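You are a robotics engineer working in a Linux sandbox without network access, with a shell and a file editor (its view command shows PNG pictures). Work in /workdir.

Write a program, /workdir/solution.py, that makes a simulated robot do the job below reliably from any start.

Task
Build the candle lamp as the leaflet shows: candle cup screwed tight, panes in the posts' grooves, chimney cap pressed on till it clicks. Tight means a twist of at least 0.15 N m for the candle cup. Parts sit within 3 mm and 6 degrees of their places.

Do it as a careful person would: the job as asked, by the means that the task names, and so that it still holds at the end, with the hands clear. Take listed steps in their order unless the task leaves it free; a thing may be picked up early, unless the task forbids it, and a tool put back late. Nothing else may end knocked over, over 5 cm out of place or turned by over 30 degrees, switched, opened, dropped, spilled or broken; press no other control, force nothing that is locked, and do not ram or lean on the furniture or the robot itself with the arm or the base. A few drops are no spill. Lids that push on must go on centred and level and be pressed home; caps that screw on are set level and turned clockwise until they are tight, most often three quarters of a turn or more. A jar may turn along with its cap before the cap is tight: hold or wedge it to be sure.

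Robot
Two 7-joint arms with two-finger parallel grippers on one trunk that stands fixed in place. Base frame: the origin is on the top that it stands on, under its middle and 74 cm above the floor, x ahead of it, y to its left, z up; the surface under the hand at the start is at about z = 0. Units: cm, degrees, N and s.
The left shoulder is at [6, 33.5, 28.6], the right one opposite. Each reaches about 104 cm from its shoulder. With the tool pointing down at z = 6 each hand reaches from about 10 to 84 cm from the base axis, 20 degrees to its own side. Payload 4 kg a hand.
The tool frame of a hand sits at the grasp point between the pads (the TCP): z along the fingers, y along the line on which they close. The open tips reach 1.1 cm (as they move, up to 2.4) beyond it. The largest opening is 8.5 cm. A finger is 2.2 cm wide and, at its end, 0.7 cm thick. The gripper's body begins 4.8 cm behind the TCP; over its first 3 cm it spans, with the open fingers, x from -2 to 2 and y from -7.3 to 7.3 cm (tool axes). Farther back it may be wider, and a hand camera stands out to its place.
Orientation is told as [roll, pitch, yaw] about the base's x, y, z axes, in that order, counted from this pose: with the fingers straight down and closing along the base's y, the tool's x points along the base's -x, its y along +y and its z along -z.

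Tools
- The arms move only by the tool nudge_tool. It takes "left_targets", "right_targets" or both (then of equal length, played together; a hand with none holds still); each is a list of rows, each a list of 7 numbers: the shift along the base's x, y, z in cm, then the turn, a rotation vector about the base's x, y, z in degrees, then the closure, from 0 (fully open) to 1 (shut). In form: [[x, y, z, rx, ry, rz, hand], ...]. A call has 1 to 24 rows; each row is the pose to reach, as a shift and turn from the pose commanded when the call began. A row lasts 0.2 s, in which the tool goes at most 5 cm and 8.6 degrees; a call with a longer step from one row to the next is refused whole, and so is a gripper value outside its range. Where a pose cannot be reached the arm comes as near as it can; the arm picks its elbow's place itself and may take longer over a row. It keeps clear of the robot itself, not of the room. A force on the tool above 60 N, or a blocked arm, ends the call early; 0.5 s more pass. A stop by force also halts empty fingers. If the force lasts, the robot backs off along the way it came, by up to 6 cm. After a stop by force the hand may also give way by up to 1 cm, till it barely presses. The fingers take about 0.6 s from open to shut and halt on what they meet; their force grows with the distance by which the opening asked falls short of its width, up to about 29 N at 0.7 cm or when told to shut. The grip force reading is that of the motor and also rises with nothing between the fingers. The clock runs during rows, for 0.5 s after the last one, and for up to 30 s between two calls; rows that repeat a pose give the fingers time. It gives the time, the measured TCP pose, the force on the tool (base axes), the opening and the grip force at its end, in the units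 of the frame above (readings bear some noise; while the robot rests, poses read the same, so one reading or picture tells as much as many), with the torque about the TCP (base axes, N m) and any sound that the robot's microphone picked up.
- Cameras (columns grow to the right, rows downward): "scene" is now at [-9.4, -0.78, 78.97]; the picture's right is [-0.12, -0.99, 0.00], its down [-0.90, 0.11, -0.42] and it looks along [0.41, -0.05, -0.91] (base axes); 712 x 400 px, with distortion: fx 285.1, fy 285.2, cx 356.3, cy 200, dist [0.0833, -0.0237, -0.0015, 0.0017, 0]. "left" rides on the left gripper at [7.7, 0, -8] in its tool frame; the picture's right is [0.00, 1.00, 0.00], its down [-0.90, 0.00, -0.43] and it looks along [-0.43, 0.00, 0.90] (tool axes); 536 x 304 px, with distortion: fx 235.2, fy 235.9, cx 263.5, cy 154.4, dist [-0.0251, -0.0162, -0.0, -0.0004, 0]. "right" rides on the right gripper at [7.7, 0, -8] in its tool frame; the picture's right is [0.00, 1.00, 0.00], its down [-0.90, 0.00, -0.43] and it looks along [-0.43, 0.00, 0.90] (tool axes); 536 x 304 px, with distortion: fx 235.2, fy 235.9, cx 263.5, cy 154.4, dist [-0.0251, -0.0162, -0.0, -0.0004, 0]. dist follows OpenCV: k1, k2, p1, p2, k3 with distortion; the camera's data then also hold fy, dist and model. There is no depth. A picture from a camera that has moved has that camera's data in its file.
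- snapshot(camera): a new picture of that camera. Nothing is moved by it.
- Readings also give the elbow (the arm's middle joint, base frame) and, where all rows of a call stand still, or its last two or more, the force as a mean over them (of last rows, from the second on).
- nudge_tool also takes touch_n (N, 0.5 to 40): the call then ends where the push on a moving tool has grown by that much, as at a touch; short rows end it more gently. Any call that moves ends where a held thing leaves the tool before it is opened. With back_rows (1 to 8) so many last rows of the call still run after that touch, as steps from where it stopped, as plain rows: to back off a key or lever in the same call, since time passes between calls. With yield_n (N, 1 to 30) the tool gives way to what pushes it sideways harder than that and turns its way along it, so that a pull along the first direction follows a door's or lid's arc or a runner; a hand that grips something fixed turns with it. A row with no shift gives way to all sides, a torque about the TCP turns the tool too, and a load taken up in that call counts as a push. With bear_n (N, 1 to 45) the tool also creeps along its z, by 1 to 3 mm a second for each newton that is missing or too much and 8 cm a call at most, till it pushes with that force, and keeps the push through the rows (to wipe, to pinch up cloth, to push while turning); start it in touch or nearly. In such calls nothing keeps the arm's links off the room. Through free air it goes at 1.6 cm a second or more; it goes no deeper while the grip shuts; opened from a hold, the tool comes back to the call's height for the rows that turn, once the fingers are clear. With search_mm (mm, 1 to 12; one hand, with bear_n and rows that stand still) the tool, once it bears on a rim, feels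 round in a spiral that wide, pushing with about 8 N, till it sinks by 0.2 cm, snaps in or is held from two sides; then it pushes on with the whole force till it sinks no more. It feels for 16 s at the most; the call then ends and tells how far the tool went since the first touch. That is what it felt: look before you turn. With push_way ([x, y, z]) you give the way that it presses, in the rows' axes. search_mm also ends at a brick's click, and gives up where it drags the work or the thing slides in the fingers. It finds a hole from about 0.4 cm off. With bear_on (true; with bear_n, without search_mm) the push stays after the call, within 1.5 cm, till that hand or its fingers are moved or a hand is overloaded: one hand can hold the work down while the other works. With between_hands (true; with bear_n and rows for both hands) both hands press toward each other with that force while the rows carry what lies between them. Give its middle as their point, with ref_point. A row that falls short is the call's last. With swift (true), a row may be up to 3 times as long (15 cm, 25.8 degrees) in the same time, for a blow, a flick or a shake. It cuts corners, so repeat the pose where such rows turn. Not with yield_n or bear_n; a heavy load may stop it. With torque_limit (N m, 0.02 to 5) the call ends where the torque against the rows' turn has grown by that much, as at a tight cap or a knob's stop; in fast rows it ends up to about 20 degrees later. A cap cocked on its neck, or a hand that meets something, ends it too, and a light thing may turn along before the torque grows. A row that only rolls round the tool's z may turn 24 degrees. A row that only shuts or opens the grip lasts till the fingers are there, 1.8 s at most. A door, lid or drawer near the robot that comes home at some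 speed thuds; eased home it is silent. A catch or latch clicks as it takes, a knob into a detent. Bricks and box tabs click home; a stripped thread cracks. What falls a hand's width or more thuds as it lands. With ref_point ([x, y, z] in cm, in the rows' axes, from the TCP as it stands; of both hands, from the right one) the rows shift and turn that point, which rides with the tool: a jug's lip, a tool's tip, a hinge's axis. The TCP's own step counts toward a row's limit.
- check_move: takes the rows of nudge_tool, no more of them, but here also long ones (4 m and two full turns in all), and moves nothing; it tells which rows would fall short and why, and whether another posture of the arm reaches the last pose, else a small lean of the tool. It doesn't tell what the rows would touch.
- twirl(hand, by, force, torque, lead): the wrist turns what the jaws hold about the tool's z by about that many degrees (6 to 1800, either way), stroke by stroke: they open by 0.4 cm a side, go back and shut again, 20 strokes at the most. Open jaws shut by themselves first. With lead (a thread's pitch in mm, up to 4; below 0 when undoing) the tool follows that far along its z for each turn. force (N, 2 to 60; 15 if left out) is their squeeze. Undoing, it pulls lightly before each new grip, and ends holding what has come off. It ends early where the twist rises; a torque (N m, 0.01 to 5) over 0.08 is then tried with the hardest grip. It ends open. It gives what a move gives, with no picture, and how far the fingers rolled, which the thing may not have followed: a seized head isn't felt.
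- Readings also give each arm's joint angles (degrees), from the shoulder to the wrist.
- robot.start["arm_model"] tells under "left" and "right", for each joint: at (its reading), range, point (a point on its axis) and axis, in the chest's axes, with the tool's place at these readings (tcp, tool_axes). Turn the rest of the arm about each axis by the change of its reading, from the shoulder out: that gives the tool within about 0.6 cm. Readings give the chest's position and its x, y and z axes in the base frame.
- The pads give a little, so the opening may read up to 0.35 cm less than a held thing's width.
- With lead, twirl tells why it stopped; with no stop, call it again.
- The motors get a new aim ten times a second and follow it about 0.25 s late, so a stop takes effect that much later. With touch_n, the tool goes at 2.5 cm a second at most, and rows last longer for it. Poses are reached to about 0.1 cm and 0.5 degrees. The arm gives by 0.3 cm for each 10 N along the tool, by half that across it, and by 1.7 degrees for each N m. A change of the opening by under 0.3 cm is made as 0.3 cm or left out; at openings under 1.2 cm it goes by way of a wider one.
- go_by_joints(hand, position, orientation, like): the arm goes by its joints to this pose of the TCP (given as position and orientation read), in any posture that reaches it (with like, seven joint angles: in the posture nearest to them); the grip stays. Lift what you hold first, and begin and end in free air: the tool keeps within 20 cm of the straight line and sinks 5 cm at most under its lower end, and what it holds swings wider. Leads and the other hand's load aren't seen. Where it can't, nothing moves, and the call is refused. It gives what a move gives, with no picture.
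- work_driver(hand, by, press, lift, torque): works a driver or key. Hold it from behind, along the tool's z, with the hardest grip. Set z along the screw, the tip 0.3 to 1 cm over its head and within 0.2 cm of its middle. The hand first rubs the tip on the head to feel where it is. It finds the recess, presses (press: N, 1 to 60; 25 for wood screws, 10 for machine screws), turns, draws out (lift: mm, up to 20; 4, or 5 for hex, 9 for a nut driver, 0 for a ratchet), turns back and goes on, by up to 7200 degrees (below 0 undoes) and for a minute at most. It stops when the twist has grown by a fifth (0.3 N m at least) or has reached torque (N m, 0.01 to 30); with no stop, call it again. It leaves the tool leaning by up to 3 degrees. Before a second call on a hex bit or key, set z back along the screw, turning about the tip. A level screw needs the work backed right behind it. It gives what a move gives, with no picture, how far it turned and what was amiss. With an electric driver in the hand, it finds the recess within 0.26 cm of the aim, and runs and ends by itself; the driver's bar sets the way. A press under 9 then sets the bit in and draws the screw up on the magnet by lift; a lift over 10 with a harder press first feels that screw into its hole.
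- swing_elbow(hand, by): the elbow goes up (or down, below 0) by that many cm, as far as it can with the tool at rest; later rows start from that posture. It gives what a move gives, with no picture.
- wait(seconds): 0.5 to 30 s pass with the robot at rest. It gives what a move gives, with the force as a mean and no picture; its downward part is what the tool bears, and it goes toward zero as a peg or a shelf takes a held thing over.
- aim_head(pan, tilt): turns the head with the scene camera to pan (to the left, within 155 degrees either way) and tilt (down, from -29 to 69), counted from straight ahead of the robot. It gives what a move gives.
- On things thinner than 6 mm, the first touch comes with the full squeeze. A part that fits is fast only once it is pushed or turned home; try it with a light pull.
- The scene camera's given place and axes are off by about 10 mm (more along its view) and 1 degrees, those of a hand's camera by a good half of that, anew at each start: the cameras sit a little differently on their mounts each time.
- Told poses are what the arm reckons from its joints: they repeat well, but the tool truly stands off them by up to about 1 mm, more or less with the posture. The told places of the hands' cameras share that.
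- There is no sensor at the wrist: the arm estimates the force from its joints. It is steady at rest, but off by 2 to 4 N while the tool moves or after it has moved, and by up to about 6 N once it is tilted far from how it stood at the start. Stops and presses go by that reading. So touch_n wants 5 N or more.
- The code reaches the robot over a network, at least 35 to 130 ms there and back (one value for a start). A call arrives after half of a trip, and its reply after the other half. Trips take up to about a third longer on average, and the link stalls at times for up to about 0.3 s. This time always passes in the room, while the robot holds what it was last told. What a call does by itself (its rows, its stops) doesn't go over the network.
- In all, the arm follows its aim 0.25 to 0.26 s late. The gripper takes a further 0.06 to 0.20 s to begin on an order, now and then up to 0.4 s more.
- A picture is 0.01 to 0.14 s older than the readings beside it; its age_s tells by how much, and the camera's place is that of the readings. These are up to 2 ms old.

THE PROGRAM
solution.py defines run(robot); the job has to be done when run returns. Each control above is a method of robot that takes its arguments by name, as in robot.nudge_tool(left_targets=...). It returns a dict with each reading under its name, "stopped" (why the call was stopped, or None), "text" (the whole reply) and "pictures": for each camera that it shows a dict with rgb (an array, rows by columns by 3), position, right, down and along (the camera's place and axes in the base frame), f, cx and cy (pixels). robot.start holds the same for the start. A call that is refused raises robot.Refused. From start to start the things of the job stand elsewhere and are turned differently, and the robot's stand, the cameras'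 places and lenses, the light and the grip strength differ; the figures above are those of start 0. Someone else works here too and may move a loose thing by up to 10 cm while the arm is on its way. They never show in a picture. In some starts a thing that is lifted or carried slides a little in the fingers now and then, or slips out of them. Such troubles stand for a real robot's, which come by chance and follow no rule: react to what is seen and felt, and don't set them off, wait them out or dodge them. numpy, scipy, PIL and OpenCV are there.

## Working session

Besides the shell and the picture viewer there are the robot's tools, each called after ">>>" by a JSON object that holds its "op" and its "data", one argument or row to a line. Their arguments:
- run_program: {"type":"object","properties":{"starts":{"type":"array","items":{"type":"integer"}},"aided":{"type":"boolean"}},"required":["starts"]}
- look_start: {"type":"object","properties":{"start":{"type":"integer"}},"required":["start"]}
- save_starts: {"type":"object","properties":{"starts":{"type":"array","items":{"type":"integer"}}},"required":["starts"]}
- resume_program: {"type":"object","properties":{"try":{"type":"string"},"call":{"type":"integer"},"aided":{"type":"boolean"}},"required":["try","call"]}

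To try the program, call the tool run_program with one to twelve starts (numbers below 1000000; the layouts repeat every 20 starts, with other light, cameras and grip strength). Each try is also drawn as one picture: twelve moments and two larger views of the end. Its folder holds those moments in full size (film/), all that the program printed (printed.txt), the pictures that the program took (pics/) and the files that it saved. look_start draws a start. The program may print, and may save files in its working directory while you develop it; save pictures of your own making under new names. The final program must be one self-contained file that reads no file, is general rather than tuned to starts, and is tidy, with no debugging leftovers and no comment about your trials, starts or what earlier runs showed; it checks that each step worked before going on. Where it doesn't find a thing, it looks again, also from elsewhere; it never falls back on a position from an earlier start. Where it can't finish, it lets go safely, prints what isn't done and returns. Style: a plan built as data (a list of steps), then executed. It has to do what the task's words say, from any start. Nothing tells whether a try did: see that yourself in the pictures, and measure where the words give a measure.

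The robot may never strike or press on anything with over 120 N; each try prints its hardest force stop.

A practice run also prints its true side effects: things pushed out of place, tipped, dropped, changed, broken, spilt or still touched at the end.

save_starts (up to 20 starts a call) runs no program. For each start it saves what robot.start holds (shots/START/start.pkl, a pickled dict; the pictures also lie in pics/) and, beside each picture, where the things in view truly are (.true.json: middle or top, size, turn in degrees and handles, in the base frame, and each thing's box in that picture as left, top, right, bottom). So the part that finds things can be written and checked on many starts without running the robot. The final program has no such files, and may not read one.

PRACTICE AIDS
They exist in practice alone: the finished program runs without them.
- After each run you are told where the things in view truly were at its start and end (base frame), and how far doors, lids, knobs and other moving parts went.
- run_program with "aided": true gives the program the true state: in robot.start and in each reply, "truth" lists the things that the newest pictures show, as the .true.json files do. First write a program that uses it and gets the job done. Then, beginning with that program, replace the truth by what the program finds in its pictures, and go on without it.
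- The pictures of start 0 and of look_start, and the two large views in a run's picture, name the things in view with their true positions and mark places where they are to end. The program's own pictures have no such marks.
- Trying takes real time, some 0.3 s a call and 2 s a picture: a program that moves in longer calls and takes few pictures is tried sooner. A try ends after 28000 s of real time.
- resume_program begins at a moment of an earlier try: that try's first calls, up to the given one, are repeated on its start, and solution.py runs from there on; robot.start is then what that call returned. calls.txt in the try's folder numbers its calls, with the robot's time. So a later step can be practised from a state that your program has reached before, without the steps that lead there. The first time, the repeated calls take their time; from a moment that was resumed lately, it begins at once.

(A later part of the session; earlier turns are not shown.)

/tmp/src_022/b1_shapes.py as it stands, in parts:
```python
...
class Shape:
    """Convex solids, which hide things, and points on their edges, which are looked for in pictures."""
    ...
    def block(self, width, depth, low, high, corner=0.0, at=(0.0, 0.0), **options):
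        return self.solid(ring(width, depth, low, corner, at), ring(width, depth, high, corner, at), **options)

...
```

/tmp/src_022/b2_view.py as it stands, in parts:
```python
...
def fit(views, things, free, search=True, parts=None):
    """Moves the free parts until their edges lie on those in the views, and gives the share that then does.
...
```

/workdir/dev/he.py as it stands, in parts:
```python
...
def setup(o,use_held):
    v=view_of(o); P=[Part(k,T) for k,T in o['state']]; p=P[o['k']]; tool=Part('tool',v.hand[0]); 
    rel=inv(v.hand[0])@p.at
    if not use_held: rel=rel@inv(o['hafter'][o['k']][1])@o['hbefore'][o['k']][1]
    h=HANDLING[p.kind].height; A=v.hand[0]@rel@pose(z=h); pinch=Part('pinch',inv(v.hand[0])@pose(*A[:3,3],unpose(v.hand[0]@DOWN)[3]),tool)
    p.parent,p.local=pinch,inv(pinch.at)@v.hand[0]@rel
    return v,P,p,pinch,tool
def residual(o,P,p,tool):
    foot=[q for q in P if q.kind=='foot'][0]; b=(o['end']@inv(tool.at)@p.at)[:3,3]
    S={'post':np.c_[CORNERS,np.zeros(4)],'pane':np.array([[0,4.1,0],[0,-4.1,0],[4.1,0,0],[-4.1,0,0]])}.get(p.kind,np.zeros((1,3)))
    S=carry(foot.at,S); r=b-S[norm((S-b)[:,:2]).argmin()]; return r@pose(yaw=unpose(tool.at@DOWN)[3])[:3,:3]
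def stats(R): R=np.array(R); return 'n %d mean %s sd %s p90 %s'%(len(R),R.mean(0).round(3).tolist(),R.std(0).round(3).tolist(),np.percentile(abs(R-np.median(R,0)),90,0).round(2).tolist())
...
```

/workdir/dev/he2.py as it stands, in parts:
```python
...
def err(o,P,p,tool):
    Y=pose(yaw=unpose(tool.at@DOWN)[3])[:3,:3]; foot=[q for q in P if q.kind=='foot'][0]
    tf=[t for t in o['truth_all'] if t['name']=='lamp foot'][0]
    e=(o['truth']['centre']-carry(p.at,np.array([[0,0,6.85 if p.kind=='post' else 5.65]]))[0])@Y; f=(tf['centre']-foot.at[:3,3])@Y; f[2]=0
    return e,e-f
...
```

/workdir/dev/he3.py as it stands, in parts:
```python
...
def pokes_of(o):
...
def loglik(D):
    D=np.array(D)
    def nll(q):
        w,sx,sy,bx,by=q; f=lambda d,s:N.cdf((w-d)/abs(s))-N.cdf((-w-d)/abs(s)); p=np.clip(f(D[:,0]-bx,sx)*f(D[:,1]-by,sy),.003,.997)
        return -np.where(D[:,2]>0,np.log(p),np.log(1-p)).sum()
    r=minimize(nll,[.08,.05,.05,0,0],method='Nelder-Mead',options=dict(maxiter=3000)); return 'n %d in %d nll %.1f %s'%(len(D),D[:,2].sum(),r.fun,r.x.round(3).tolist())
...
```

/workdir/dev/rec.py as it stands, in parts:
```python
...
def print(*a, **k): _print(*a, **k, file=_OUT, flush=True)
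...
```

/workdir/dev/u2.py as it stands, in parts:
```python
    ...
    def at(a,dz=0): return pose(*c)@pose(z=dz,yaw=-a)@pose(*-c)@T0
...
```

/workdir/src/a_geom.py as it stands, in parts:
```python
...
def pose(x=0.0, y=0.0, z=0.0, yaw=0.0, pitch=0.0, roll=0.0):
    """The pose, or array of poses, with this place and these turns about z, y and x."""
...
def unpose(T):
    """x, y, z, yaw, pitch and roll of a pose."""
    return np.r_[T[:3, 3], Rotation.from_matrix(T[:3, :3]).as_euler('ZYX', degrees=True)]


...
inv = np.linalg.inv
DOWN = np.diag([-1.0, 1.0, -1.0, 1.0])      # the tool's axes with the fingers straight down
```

View /tmp/z.png

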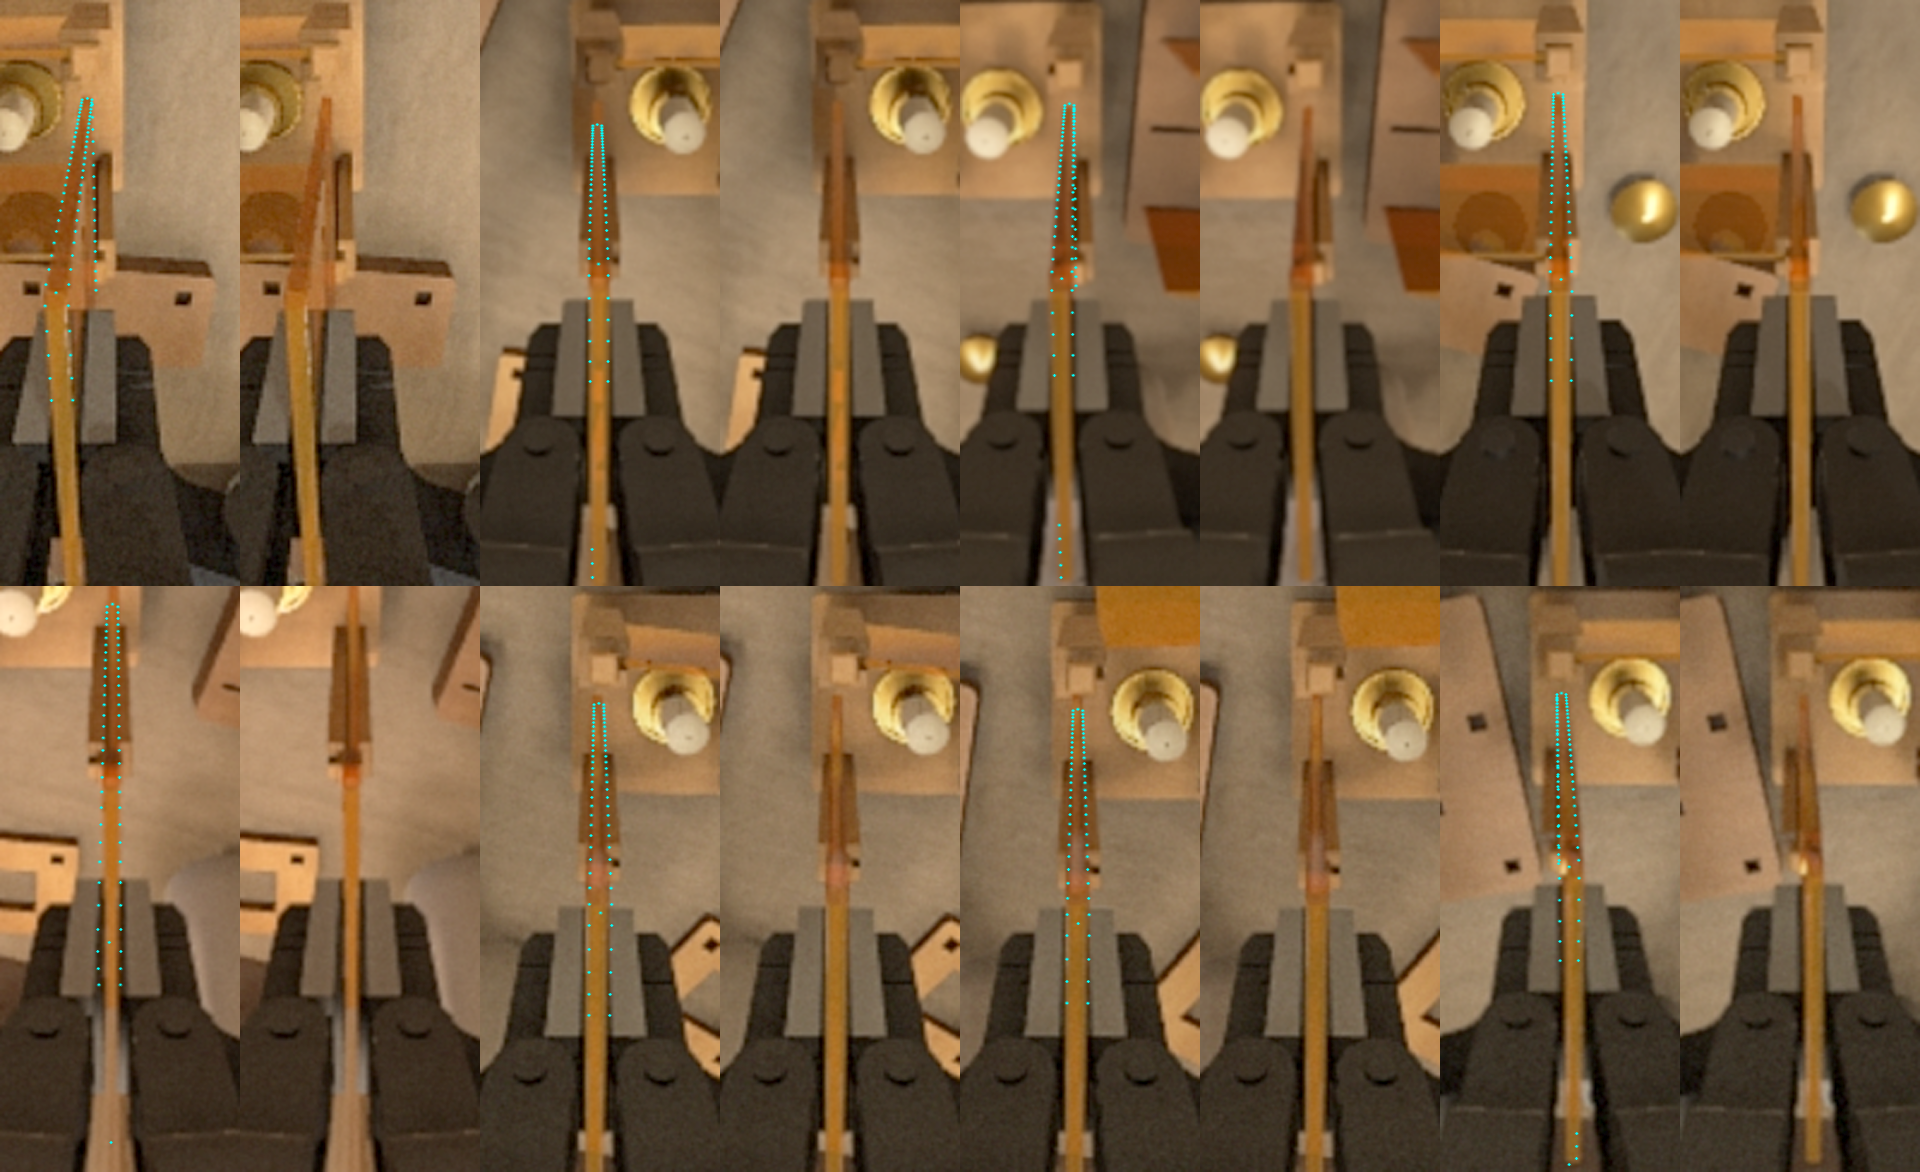

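```bash
cd /workdir/dev && cat > he6.py <<'E'
from he3 import *
import he3
def evaluate2(Q,f,thr):
    D=[];Z=[]
    for o in Q:
        v,P,p,pinch,tool=f(o); K=pokes_of(o)
        for i,T in enumerate(K):
            r=residual(dict(end=T),P,p,tool); D.append([r[0],r[1],r[2]<thr])
        if o['truth']: Z.append(err(o,P,p,tool)[1])
    return loglik(D)+'  '+stats(Z)
Q=[o for o in O if o['kind']=='pane' and not o['run'].endswith(('27',)) and not (o['run']=='024_start30' and o['call']>230)]
for use in (1,0): print(use,evaluate2(Q,lambda o:setup(o,use),8))
for th in (.3,.26):
  for doubt in ([0,.05,0,0,0,0],[0,.05,0,.3,0,.3],[0,.05,0,0,0,.3]):
    def f(o):
        v,P,p,pinch,tool=S=setup(o,0); p.shape=Shape().block(7.1,th,0,11.3); fit([v],P,{pinch:doubt}); return S
    print(th,doubt,evaluate2(Q,f,8),flush=True)
Q=[o for o in O if o['kind']=='candle']
for o in Q: o['truth']=None
import warnings; warnings.simplefilter('ignore')
def ev(Q,f,thr):
    D=[]
    for o in Q:
        v,P,p,pinch,tool=f(o)
        for T in pokes_of(o):
            b=(T@inv(tool.at)@p.at)[:3,3]; cup=[q for q in P if q.kind=='cup'][0]; r=(b-cup.at[:3,3])@pose(yaw=unpose(tool.at@DOWN)[3])[:3,:3]; D.append([r[0],r[1],r[2]<thr])
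    return loglik(D)
for use in (1,0): print('candle',use,ev(Q,lambda o:setup(o,use),2.3))
for use in (1,0):
 for doubt in (None,[.05,.05,0,0,0,0],[0,.05,.1,0,1,0],[.05,.05,0,0,.5,0]):
  for cupd in (0,.08):
    def f(o):
        v,P,p,pinch,tool=S=setup(o,use)
        if doubt: fit([v],P,{pinch:doubt})
        cup=[q for q in P if q.kind=='cup'][0]
        if cupd: fit([v],P,{cup:[cupd,cupd,0,0,0,0]})
        return S
    print('candle',use,doubt,cupd,ev(Q,f,2.3),flush=True)
E
python3 he6.py
```

```text
1 n 188 in 63 nll 84.9 [0.083, 0.071, 0.041, -0.022, -0.014]  n 67 mean [0.008, -0.013, -0.072] sd [0.107, 0.07, 0.191] p90 [0.19, 0.11, 0.48]
0 n 188 in 63 nll 83.4 [0.109, 0.105, 0.023, -0.049, -0.024]  n 67 mean [0.001, -0.009, -0.073] sd [0.064, 0.057, 0.19] p90 [0.1, 0.09, 0.48]
0.3 [0, 0.05, 0, 0, 0, 0] n 188 in 63 nll 82.7 [0.105, 0.117, 0.0, -0.0, -0.011]  n 67 mean [0.001, -0.009, -0.073] sd [0.064, 0.053, 0.19] p90 [0.1, 0.09, 0.48]
0.3 [0, 0.05, 0, 0.3, 0, 0.3] n 188 in 63 nll 85.1 [0.108, 0.124, -0.0, -0.006, -0.007]  n 67 mean [0.001, -0.003, -0.073] sd [0.064, 0.052, 0.19] p90 [0.1, 0.09, 0.48]
0.3 [0, 0.05, 0, 0, 0, 0.3] n 188 in 63 nll 79.1 [0.098, 0.1, 0.0, -0.016, -0.016]  n 67 mean [0.001, -0.009, -0.073] sd [0.064, 0.054, 0.19] p90 [0.1, 0.09, 0.48]
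0.26 [0, 0.05, 0, 0, 0, 0] n 188 in 63 nll 81.3 [0.114, 0.116, 0.0, -0.052, -0.023]  n 67 mean [0.001, -0.009, -0.073] sd [0.064, 0.054, 0.19] p90 [0.1, 0.09, 0.48]
0.26 [0, 0.05, 0, 0.3, 0, 0.3] n 188 in 63 nll 83.5 [0.101, 0.113, 0.0, -0.002, -0.003]  n 67 mean [0.001, -0.007, -0.073] sd [0.064, 0.055, 0.19] p90 [0.1, 0.1, 0.48]
0.26 [0, 0.05, 0, 0, 0, 0.3] n 188 in 63 nll 82.0 [0.095, 0.108, 0.0, 0.006, -0.013]  n 67 mean [0.001, -0.009, -0.073] sd [0.064, 0.055, 0.19] p90 [0.1, 0.1, 0.48]
candle 1 n 83 in 19 nll 44.7 [698716371835.748, 2193341235813.62, 398731473834.389, -217511757165.943, -6992427094.752]
candle 0 n 83 in 19 nll 37.2 [0.068, 0.062, 0.047, 0.043, 0.014]
candle 1 None 0 n 83 in 19 nll 44.7 [698716371835.748, 2193341235813.62, 398731473834.389, -217511757165.943, -6992427094.752]
candle 1 None 0.08 n 83 in 19 nll 38.6 [0.078, 0.0, 0.235, 0.031, -0.018]
candle 1 [0.05, 0.05, 0, 0, 0, 0] 0 n 83 in 19 nll 36.9 [0.068, 0.057, 0.057, 0.085, 0.011]
candle 1 [0.05, 0.05, 0, 0, 0, 0] 0.08 n 83 in 19 nll 34.6 [0.086, 0.085, -0.0, 0.154, 0.016]
candle 1 [0, 0.05, 0.1, 0, 1, 0] 0 n 83 in 19 nll 37.8 [0.06, 0.055, 0.051, 0.051, 0.014]
candle 1 [0, 0.05, 0.1, 0, 1, 0] 0.08 n 83 in 19 nll 33.8 [0.082, 0.105, 0.0, 0.111, 0.023]
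candle 1 [0.05, 0.05, 0, 0, 0.5, 0] 0 n 83 in 19 nll 38.2 [0.067, 0.067, 0.051, 0.067, 0.012]
candle 1 [0.05, 0.05, 0, 0, 0.5, 0] 0.08 n 83 in 19 nll 35.0 [0.108, 0.106, 0.0, 0.15, 0.048]
candle 0 None 0 n 83 in 19 nll 37.2 [0.068, 0.062, 0.047, 0.043, 0.014]
candle 0 None 0.08 n 83 in 19 nll 37.1 [0.078, 0.077, 0.037, 0.066, 0.016]
candle 0 [0.05, 0.05, 0, 0, 0, 0] 0 n 83 in 19 nll 36.6 [0.086, 0.089, -0.0, 0.152, 0.006]
candle 0 [0.05, 0.05, 0, 0, 0, 0] 0.08 n 83 in 19 nll 34.0 [0.084, 0.08, -0.0, 0.132, 0.015]
candle 0 [0, 0.05, 0.1, 0, 1, 0] 0 n 83 in 19 nll 38.9 [0.064, 0.07, 0.047, 0.027, 0.013]
candle 0 [0, 0.05, 0.1, 0, 1, 0] 0.08 n 83 in 19 nll 35.7 [0.086, 0.122, -0.0, 0.091, 0.022]
candle 0 [0.05, 0.05, 0, 0, 0.5, 0] 0 n 83 in 19 nll 38.1 [0.068, 0.069, 0.05, 0.069, 0.013]
candle 0 [0.05, 0.05, 0, 0, 0.5, 0] 0.08 n 83 in 19 nll 33.7 [0.074, 0.101, 0.0, 0.103, 0.015]
```

```bash
cd /workdir && for s in 29 32; do echo == $s; grep -E "^(start|free|no bear|bear|pressed|open)" runs/026_start$s/out.txt | sed 's/np.float64//g' | cut -c1-210; done
```

```text
== 29
start 70 tq 0.02 F [ 0.8 -1.2 -2. ] dz -0.06 w 3.96 ('foot', [23.9, -7.1, 1.7], 93.0) (' cup', [23.9, -7.1, 4.0], -44.0) ('dish', [23.9, -7.2, 2.5], -50.0)
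free0 73 tq -0.05 F [ 0.5 -2.1 -1.7] dz -0.08 w 2.6 ('foot', [23.8, -7.0, 1.7], 55.0) (' cup', [23.8, -7.0, 4.0], -156.0) ('dish', [23.8, -7.1, 2.5], -88.0)
free1 78 tq -0.12 F [ 0.3 -1.2 -1. ] dz -0.04 w 2.68 ('foot', [23.8, -7.1, 1.7], 54.0) (' cup', [23.8, -7.1, 3.9], 92.0) ('dish', [23.8, -7.2, 2.5], -89.0)
free2 83 tq -0.03 F [ 1.   0.4 -0.6] dz -0.03 w 2.68 ('foot', [23.8, -7.1, 1.7], 54.0) (' cup', [23.8, -7.1, 3.9], -20.0) ('dish', [23.8, -7.1, 2.5], -89.0)
free3 88 tq -0.21 F [ 0.5  2.3 -0.5] dz -0.02 w 2.68 ('foot', [23.8, -7.1, 1.7], 54.0) (' cup', [23.8, -7.1, 3.9], -132.0) ('dish', [23.8, -7.1, 2.5], -89.0)
free4 93 tq -0.26 F [ 1.   1.  -0.7] dz -0.04 w 2.6 ('foot', [23.8, -7.1, 1.7], 54.0) (' cup', [23.8, -7.1, 3.9], 116.0) ('dish', [23.8, -7.1, 2.5], -89.0)
free5 98 tq -0.25 F [ 0.5 -0.1 -0.8] dz 0.01 w 2.68 ('foot', [23.8, -7.1, 1.7], 54.0) (' cup', [23.8, -7.1, 3.8], 3.0) ('dish', [23.8, -7.1, 2.5], -89.0)
free6 103 tq -0.11 F [ 1.1  1.1 -1.3] dz -0.04 w 2.68 ('foot', [23.8, -7.1, 1.7], 54.0) (' cup', [23.8, -7.1, 3.8], -109.0) ('dish', [23.8, -7.1, 2.5], -89.0)
free7 108 tq -0.27 F [ 2.6 -0.8 -2.2] dz -0.02 w 2.64 ('foot', [23.8, -7.1, 1.7], 45.0) (' cup', [23.8, -7.1, 3.8], 142.0) ('dish', [23.8, -7.1, 2.5], -98.0)
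free8 113 tq -0.08 F [ 0.  -0.8 -3.6] dz 0.01 w 2.68 ('foot', [23.8, -7.1, 1.7], 45.0) (' cup', [23.8, -7.1, 3.7], 30.0) ('dish', [23.9, -7.1, 2.5], -98.0)
no bear 1020 118 tq -0.24 F [ 0.1 -0.5 -1.4] dz 0.0 w 2.68 ('foot', [23.8, -7.1, 1.7], 45.0) (' cup', [23.8, -7.1, 3.7], 18.0) ('dish', [23.9, -7.1, 2.5], -98.0)
no bear 1032 120 tq -0.12 F [ 0.1 -0.5 -0.5] dz -0.02 w 2.68 ('foot', [23.8, -7.1, 1.7], 45.0) (' cup', [23.8, -7.1, 3.7], 6.0) ('dish', [23.8, -7.1, 2.5], -98.0)
no bear 1044 122 tq -0.12 F [-0.6 -2.  -2.7] dz -0.02 w 2.68 ('foot', [23.8, -7.1, 1.7], 45.0) (' cup', [23.8, -7.1, 3.7], -6.0) ('dish', [23.8, -7.1, 2.5], -98.0)
no bear 1056 124 tq -0.2 F [-0.1 -1.4 -2. ] dz -0.02 w 2.68 ('foot', [23.8, -7.1, 1.7], 45.0) (' cup', [23.8, -7.1, 3.7], -18.0) ('dish', [23.8, -7.1, 2.5], -98.0)
no bear 1068 126 tq -0.04 F [ 2.1 -0.5 -1.7] dz -0.03 w 2.68 ('foot', [23.8, -7.1, 1.7], 45.0) (' cup', [23.8, -7.1, 3.7], -30.0) ('dish', [23.8, -7.1, 2.5], -98.0)
no bear 1080 128 tq 0.02 F [0.2 0.5 0.2] dz -0.03 w 2.68 ('foot', [23.8, -7.1, 1.7], 45.0) (' cup', [23.8, -7.1, 3.7], -42.0) ('dish', [23.8, -7.1, 2.5], -99.0)
no bear 1092 130 tq -0.18 F [ 0.1  0.7 -0.7] dz -0.04 w 2.68 ('foot', [23.8, -7.1, 1.7], 45.0) (' cup', [23.8, -7.1, 3.7], -54.0) ('dish', [23.8, -7.1, 2.5], -99.0)
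no bear 1104 132 tq 0.03 F [-0.9 -0.6  1.1] dz -0.04 w 2.68 ('foot', [23.8, -7.1, 1.7], 45.0) (' cup', [23.8, -7.1, 3.7], -66.0) ('dish', [23.9, -7.1, 2.5], -99.0)
no bear 1116 134 tq -0.18 F [-0.2  0.5  0. ] dz -0.05 w 2.68 ('foot', [23.8, -7.1, 1.7], 45.0) (' cup', [23.8, -7.1, 3.7], -78.0) ('dish', [23.9, -7.1, 2.5], -99.0)
no bear 1128 136 tq -0.17 F [ 0.1  0.3 -1.3] dz -0.05 w 2.68 ('foot', [23.8, -7.1, 1.7], 40.0) (' cup', [23.8, -7.1, 3.7], -90.0) ('dish', [23.8, -7.2, 2.5], -103.0)
pressed 141 tq -0.13 F [0.  2.5 4.7] dz 0.0 w 2.68 ('foot', [23.8, -7.1, 1.7], 40.0) (' cup', [23.8, -7.1, 3.7], -90.0) ('dish', [23.8, -7.1, 2.4], -103.0)
bear -0.25 4 143 tq -0.05 F [0.4 3.6 5.1] dz -0.01 w 2.68 ('foot', [23.8, -7.1, 1.7], 40.0) (' cup', [23.8, -7.1, 3.7], -94.0) ('dish', [23.8, -7.1, 2.4], -103.0)
bear -0.25 8 145 tq -0.06 F [-0.3  1.2  3.1] dz -0.06 w 2.68 ('foot', [23.8, -7.1, 1.7], 40.0) (' cup', [23.8, -7.1, 3.7], -94.0) ('dish', [23.8, -7.1, 2.4], -103.0)
bear -0.25 12 147 tq -0.05 F [-0.1 -0.3  2. ] dz -0.06 w 2.68 ('foot', [23.8, -7.1, 1.7], 40.0) (' cup', [23.8, -7.1, 3.7], -94.0) ('dish', [23.8, -7.1, 2.4], -103.0)
bear -0.25 16 149 tq -0.17 F [0.7 0.2 1.7] dz -0.1 w 2.64 ('foot', [23.8, -7.1, 1.7], 40.0) (' cup', [23.8, -7.1, 3.7], -94.0) ('dish', [23.8, -7.1, 2.4], -103.0)
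bear -0.25 20 151 tq 0.04 F [0.1 0.8 3. ] dz -0.11 w 2.64 ('foot', [23.8, -7.1, 1.7], 40.0) (' cup', [23.8, -7.1, 3.7], -96.0) ('dish', [23.8, -7.1, 2.4], -103.0)
bear -0.25 24 153 tq 0.09 F [0.5 1.2 2.6] dz -0.14 w 2.6 ('foot', [23.8, -7.1, 1.7], 40.0) (' cup', [23.8, -7.1, 3.7], -98.0) ('dish', [23.8, -7.1, 2.4], -103.0)
open 155 tq -0.01 F [ 1.   0.1 -1.1] dz -0.26 w 3.84 ('foot', [23.8, -7.1, 1.7], 40.0) (' cup', [23.8, -7.1, 3.7], -98.0) ('dish', [23.8, -7.1, 2.4], -103.0)
pressed 159 tq -0.05 F [-0.6  1.3  7.8] dz 0.01 w 2.64 ('foot', [23.8, -7.1, 1.7], 40.0) (' cup', [23.8, -7.1, 3.7], -98.0) ('dish', [23.8, -7.1, 2.4], -103.0)
bear -0.45 4 161 tq -0.09 F [-0.9  0.9  6.9] dz -0.1 w 2.68 ('foot', [23.8, -7.1, 1.7], 40.0) (' cup', [23.8, -7.1, 3.7], -99.0) ('dish', [23.8, -7.1, 2.4], -103.0)
bear -0.45 8 163 tq 0.01 F [-1.2  0.2  6.6] dz -0.19 w 2.68 ('foot', [23.8, -7.1, 1.7], 40.0) (' cup', [23.8, -7.1, 3.7], -99.0) ('dish', [23.8, -7.1, 2.4], -103.0)
bear -0.45 12 165 tq 0.02 F [-0.3 -0.2  5.2] dz -0.23 w 2.68 ('foot', [23.8, -7.1, 1.7], 40.0) (' cup', [23.8, -7.1, 3.7], -99.0) ('dish', [23.8, -7.1, 2.4], -103.0)
bear -0.45 16 167 tq -0.01 F [-0.8  0.5  5.2] dz -0.28 w 2.68 ('foot', [23.8, -7.1, 1.7], 40.0) (' cup', [23.8, -7.1, 3.7], -99.0) ('dish', [23.8, -7.1, 2.4], -103.0)
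bear -0.45 20 169 tq -0.01 F [-0.9 -1.6  1.5] dz -0.34 w 2.64 ('foot', [23.8, -7.1, 1.7], 40.0) (' cup', [23.8, -7.1, 3.7], -99.0) ('dish', [23.8, -7.1, 2.4], -103.0)
bear -0.45 24 171 tq 0.07 F [-0.3  0.1  2.5] dz -0.36 w 2.6 ('foot', [23.8, -7.1, 1.7], 40.0) (' cup', [23.8, -7.1, 3.7], -99.0) ('dish', [23.8, -7.1, 2.4], -103.0)
open 173 tq -0.08 F [-0.5  1.1  0. ] dz -0.47 w 3.84 ('foot', [23.8, -7.1, 1.7], 40.0) (' cup', [23.8, -7.1, 3.7], -99.0) ('dish', [23.8, -7.1, 2.4], -103.0)
== 32
start 82 tq 0.39 F [ 0.6 -0.6  2.7] dz -0.06 w 3.92 ('foot', [29.5, -8.0, 1.7], -90.0) (' cup', [29.5, -8.0, 4.0], -153.0) ('dish', [29.4, -8.0, 2.5], -91.0)
free0 85 tq 0.23 F [0.1 0.9 1. ] dz -0.04 w 2.69 ('foot', [29.5, -8.1, 1.7], -92.0) (' cup', [29.5, -8.1, 4.0], 95.0) ('dish', [29.4, -8.1, 2.5], -92.0)
free1 90 tq 0.24 F [0.  0.1 1.5] dz -0.06 w 2.59 ('foot', [29.4, -8.1, 1.7], -92.0) (' cup', [29.4, -8.1, 3.9], -17.0) ('dish', [29.4, -8.1, 2.5], -92.0)
free2 95 tq 0.08 F [ 0.7 -0.4  0.2] dz -0.07 w 2.62 ('foot', [29.4, -8.1, 1.7], -94.0) (' cup', [29.4, -8.1, 3.9], -129.0) ('dish', [29.4, -8.1, 2.5], -94.0)
free3 100 tq 0.07 F [-0.2 -0.4  1.4] dz -0.06 w 2.69 ('foot', [29.4, -8.1, 1.7], -105.0) (' cup', [29.4, -8.1, 3.9], 119.0) ('dish', [29.4, -8.1, 2.5], -106.0)
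free4 105 tq 0.18 F [ 0.  -0.4  0.4] dz 0.0 w 2.69 ('foot', [29.4, -8.1, 1.7], -107.0) (' cup', [29.4, -8.1, 3.8], 7.0) ('dish', [29.4, -8.1, 2.5], -108.0)
free5 110 tq 0.1 F [-0.9  1.5  1.6] dz 0.03 w 2.59 ('foot', [29.4, -8.1, 1.7], -107.0) (' cup', [29.4, -8.1, 3.8], -105.0) ('dish', [29.3, -8.1, 2.5], -108.0)
free6 115 tq -0.09 F [-2.4  1.3  1.6] dz -0.05 w 2.69 ('foot', [29.4, -8.1, 1.7], -110.0) (' cup', [29.4, -8.1, 3.8], 143.0) ('dish', [29.4, -8.0, 2.5], -111.0)
free7 120 tq 0.25 F [-0.5 -1.   1.4] dz -0.03 w 2.69 ('foot', [29.4, -8.1, 1.7], -112.0) (' cup', [29.4, -8.1, 3.8], 30.0) ('dish', [29.3, -8.1, 2.5], -113.0)
free8 125 tq 0.03 F [0.  1.  1.5] dz -0.03 w 2.69 ('foot', [29.4, -8.0, 1.7], -113.0) (' cup', [29.4, -8.0, 3.7], -82.0) ('dish', [29.3, -8.0, 2.5], -114.0)
no bear 1020 130 tq 0.1 F [-0.7 -0.3  1. ] dz -0.01 w 2.59 ('foot', [29.4, -8.0, 1.7], -113.0) (' cup', [29.4, -8.0, 3.7], -94.0) ('dish', [29.3, -8.0, 2.5], -114.0)
no bear 1032 132 tq 0.21 F [-0.6  0.3  0.5] dz -0.02 w 2.59 ('foot', [29.4, -8.0, 1.7], -113.0) (' cup', [29.4, -8.0, 3.7], -106.0) ('dish', [29.3, -8.0, 2.5], -114.0)
no bear 1044 134 tq 0.17 F [-0.8 -0.5  0.9] dz -0.02 w 2.59 ('foot', [29.4, -8.0, 1.7], -113.0) (' cup', [29.4, -8.0, 3.7], -118.0) ('dish', [29.3, -8.0, 2.5], -114.0)
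no bear 1056 136 tq 0.42 F [-1.4 -0.3  0.9] dz -0.02 w 2.59 ('foot', [29.4, -8.0, 1.7], -113.0) (' cup', [29.4, -8.0, 3.7], -130.0) ('dish', [29.3, -8.0, 2.5], -114.0)
no bear 1068 138 tq 0.23 F [-0.7  1.1  1.4] dz -0.02 w 2.59 ('foot', [29.4, -8.0, 1.7], -113.0) (' cup', [29.4, -8.0, 3.7], -142.0) ('dish', [29.3, -8.0, 2.5], -114.0)
no bear 1080 140 tq 0.08 F [-1.2  0.5  0.3] dz -0.03 w 2.59 ('foot', [29.4, -8.0, 1.7], -113.0) (' cup', [29.4, -8.0, 3.7], -154.0) ('dish', [29.3, -8.0, 2.5], -114.0)
no bear 1092 142 tq 0.09 F [-1.1 -0.1  0.6] dz -0.03 w 2.59 ('foot', [29.4, -8.0, 1.7], -113.0) (' cup', [29.4, -8.0, 3.7], -166.0) ('dish', [29.3, -8.0, 2.5], -114.0)
no bear 1104 144 tq 0.1 F [-1.   0.2  1.1] dz -0.03 w 2.59 ('foot', [29.4, -8.1, 1.7], -116.0) (' cup', [29.4, -8.1, 3.7], -178.0) ('dish', [29.3, -8.1, 2.5], -117.0)
no bear 1116 146 tq 0.28 F [-0.9  0.   1.3] dz -0.04 w 2.59 ('foot', [29.5, -8.0, 1.7], -122.0) (' cup', [29.5, -8.0, 3.7], 171.0) ('dish', [29.4, -8.0, 2.5], -123.0)
no bear 1128 148 tq 0.39 F [1.  0.5 1.4] dz -0.04 w 2.59 ('foot', [29.5, -8.1, 1.7], -127.0) (' cup', [29.5, -8.1, 3.7], 159.0) ('dish', [29.5, -8.0, 2.5], -128.0)
pressed 153 tq 0.23 F [-0.5  0.5  4.1] dz -0.03 w 2.59 ('foot', [29.4, -8.0, 1.7], -127.0) (' cup', [29.4, -8.0, 3.7], 159.0) ('dish', [29.4, -8.0, 2.4], -128.0)
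bear -0.25 4 155 tq 0.48 F [-0.8  0.7  4.4] dz -0.03 w 2.62 ('foot', [29.5, -8.0, 1.7], -129.0) (' cup', [29.5, -8.0, 3.7], 155.0) ('dish', [29.4, -8.0, 2.4], -129.0)
bear -0.25 8 157 tq 0.56 F [-0.1  0.6  4.3] dz -0.04 w 2.62 ('foot', [29.5, -8.0, 1.7], -130.0) (' cup', [29.5, -8.0, 3.7], 152.0) ('dish', [29.5, -8.0, 2.4], -131.0)
bear -0.25 12 159 tq 0.5 F [-0.4  0.2  3.5] dz -0.04 w 2.62 ('foot', [29.5, -8.0, 1.7], -132.0) (' cup', [29.5, -8.0, 3.7], 148.0) ('dish', [29.5, -8.0, 2.4], -133.0)
bear -0.25 16 161 tq 0.25 F [-1.4  2.   4.7] dz -0.04 w 2.62 ('foot', [29.5, -8.0, 1.7], -135.0) (' cup', [29.5, -8.0, 3.7], 145.0) ('dish', [29.5, -7.9, 2.4], -135.0)
bear -0.25 20 163 tq 0.43 F [-0.2  2.9  5.5] dz -0.04 w 2.62 ('foot', [29.6, -8.0, 1.7], -137.0) (' cup', [29.6, -8.0, 3.7], 142.0) ('dish', [29.6, -7.9, 2.4], -137.0)
bear -0.25 24 165 tq 0.49 F [0.6 0.7 5.1] dz -0.03 w 2.62 ('foot', [29.5, -8.0, 1.7], -139.0) (' cup', [29.5, -8.0, 3.7], 138.0) ('dish', [29.5, -8.0, 2.4], -140.0)
open 167 tq 0.16 F [-0.8  0.3  0.7] dz -0.05 w 3.85 ('foot', [29.5, -8.0, 1.7], -139.0) (' cup', [29.5, -8.0, 3.7], 138.0) ('dish', [29.5, -8.0, 2.4], -140.0)
pressed 171 tq 0.2 F [-1.8  2.4  9.5] dz -0.02 w 2.69 ('foot', [29.5, -8.0, 1.7], -139.0) (' cup', [29.5, -8.0, 3.7], 138.0) ('dish', [29.5, -7.9, 2.4], -140.0)
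bear -0.45 4 173 tq 0.51 F [-1.5  1.6  9.3] dz -0.04 w 2.69 ('foot', [29.5, -8.0, 1.7], -139.0) (' cup', [29.5, -8.0, 3.7], 138.0) ('dish', [29.5, -7.9, 2.4], -140.0)
bear -0.45 8 175 tq 0.69 F [-1.   2.   8.7] dz -0.07 w 2.69 ('foot', [29.5, -8.0, 1.7], -140.0) (' cup', [29.5, -8.0, 3.7], 138.0) ('dish', [29.5, -7.9, 2.4], -140.0)
bear -0.45 12 177 tq 0.47 F [-0.2  1.6  9. ] dz -0.08 w 2.69 ('foot', [29.5, -8.0, 1.7], -140.0) (' cup', [29.5, -8.0, 3.7], 138.0) ('dish', [29.5, -7.9, 2.4], -140.0)
bear -0.45 16 179 tq 0.02 F [-0.2  0.2  5.8] dz -0.1 w 2.62 ('foot', [29.5, -8.0, 1.7], -140.0) (' cup', [29.5, -8.0, 3.7], 138.0) ('dish', [29.5, -7.9, 2.4], -140.0)
bear -0.45 20 181 tq 0.44 F [-0.2 -0.5  6.3] dz -0.11 w 2.59 ('foot', [29.5, -8.0, 1.7], -140.0) (' cup', [29.5, -8.0, 3.7], 137.0) ('dish', [29.5, -8.0, 2.4], -140.0)
bear -0.45 24 183 tq 0.64 F [-0.7 -1.2  5.8] dz -0.12 w 2.59 ('foot', [29.6, -8.0, 1.7], -141.0) (' cup', [29.6, -8.0, 3.7], 135.0) ('dish', [29.5, -8.0, 2.4], -142.0)
open 185 tq 0.27 F [-0.1 -0.3  0.2] dz -0.13 w 3.85 ('foot', [29.5, -8.0, 1.7], -141.0) (' cup', [29.5, -8.0, 3.7], 135.0) ('dish', [29.5, -7.9, 2.4], -142.0)
```

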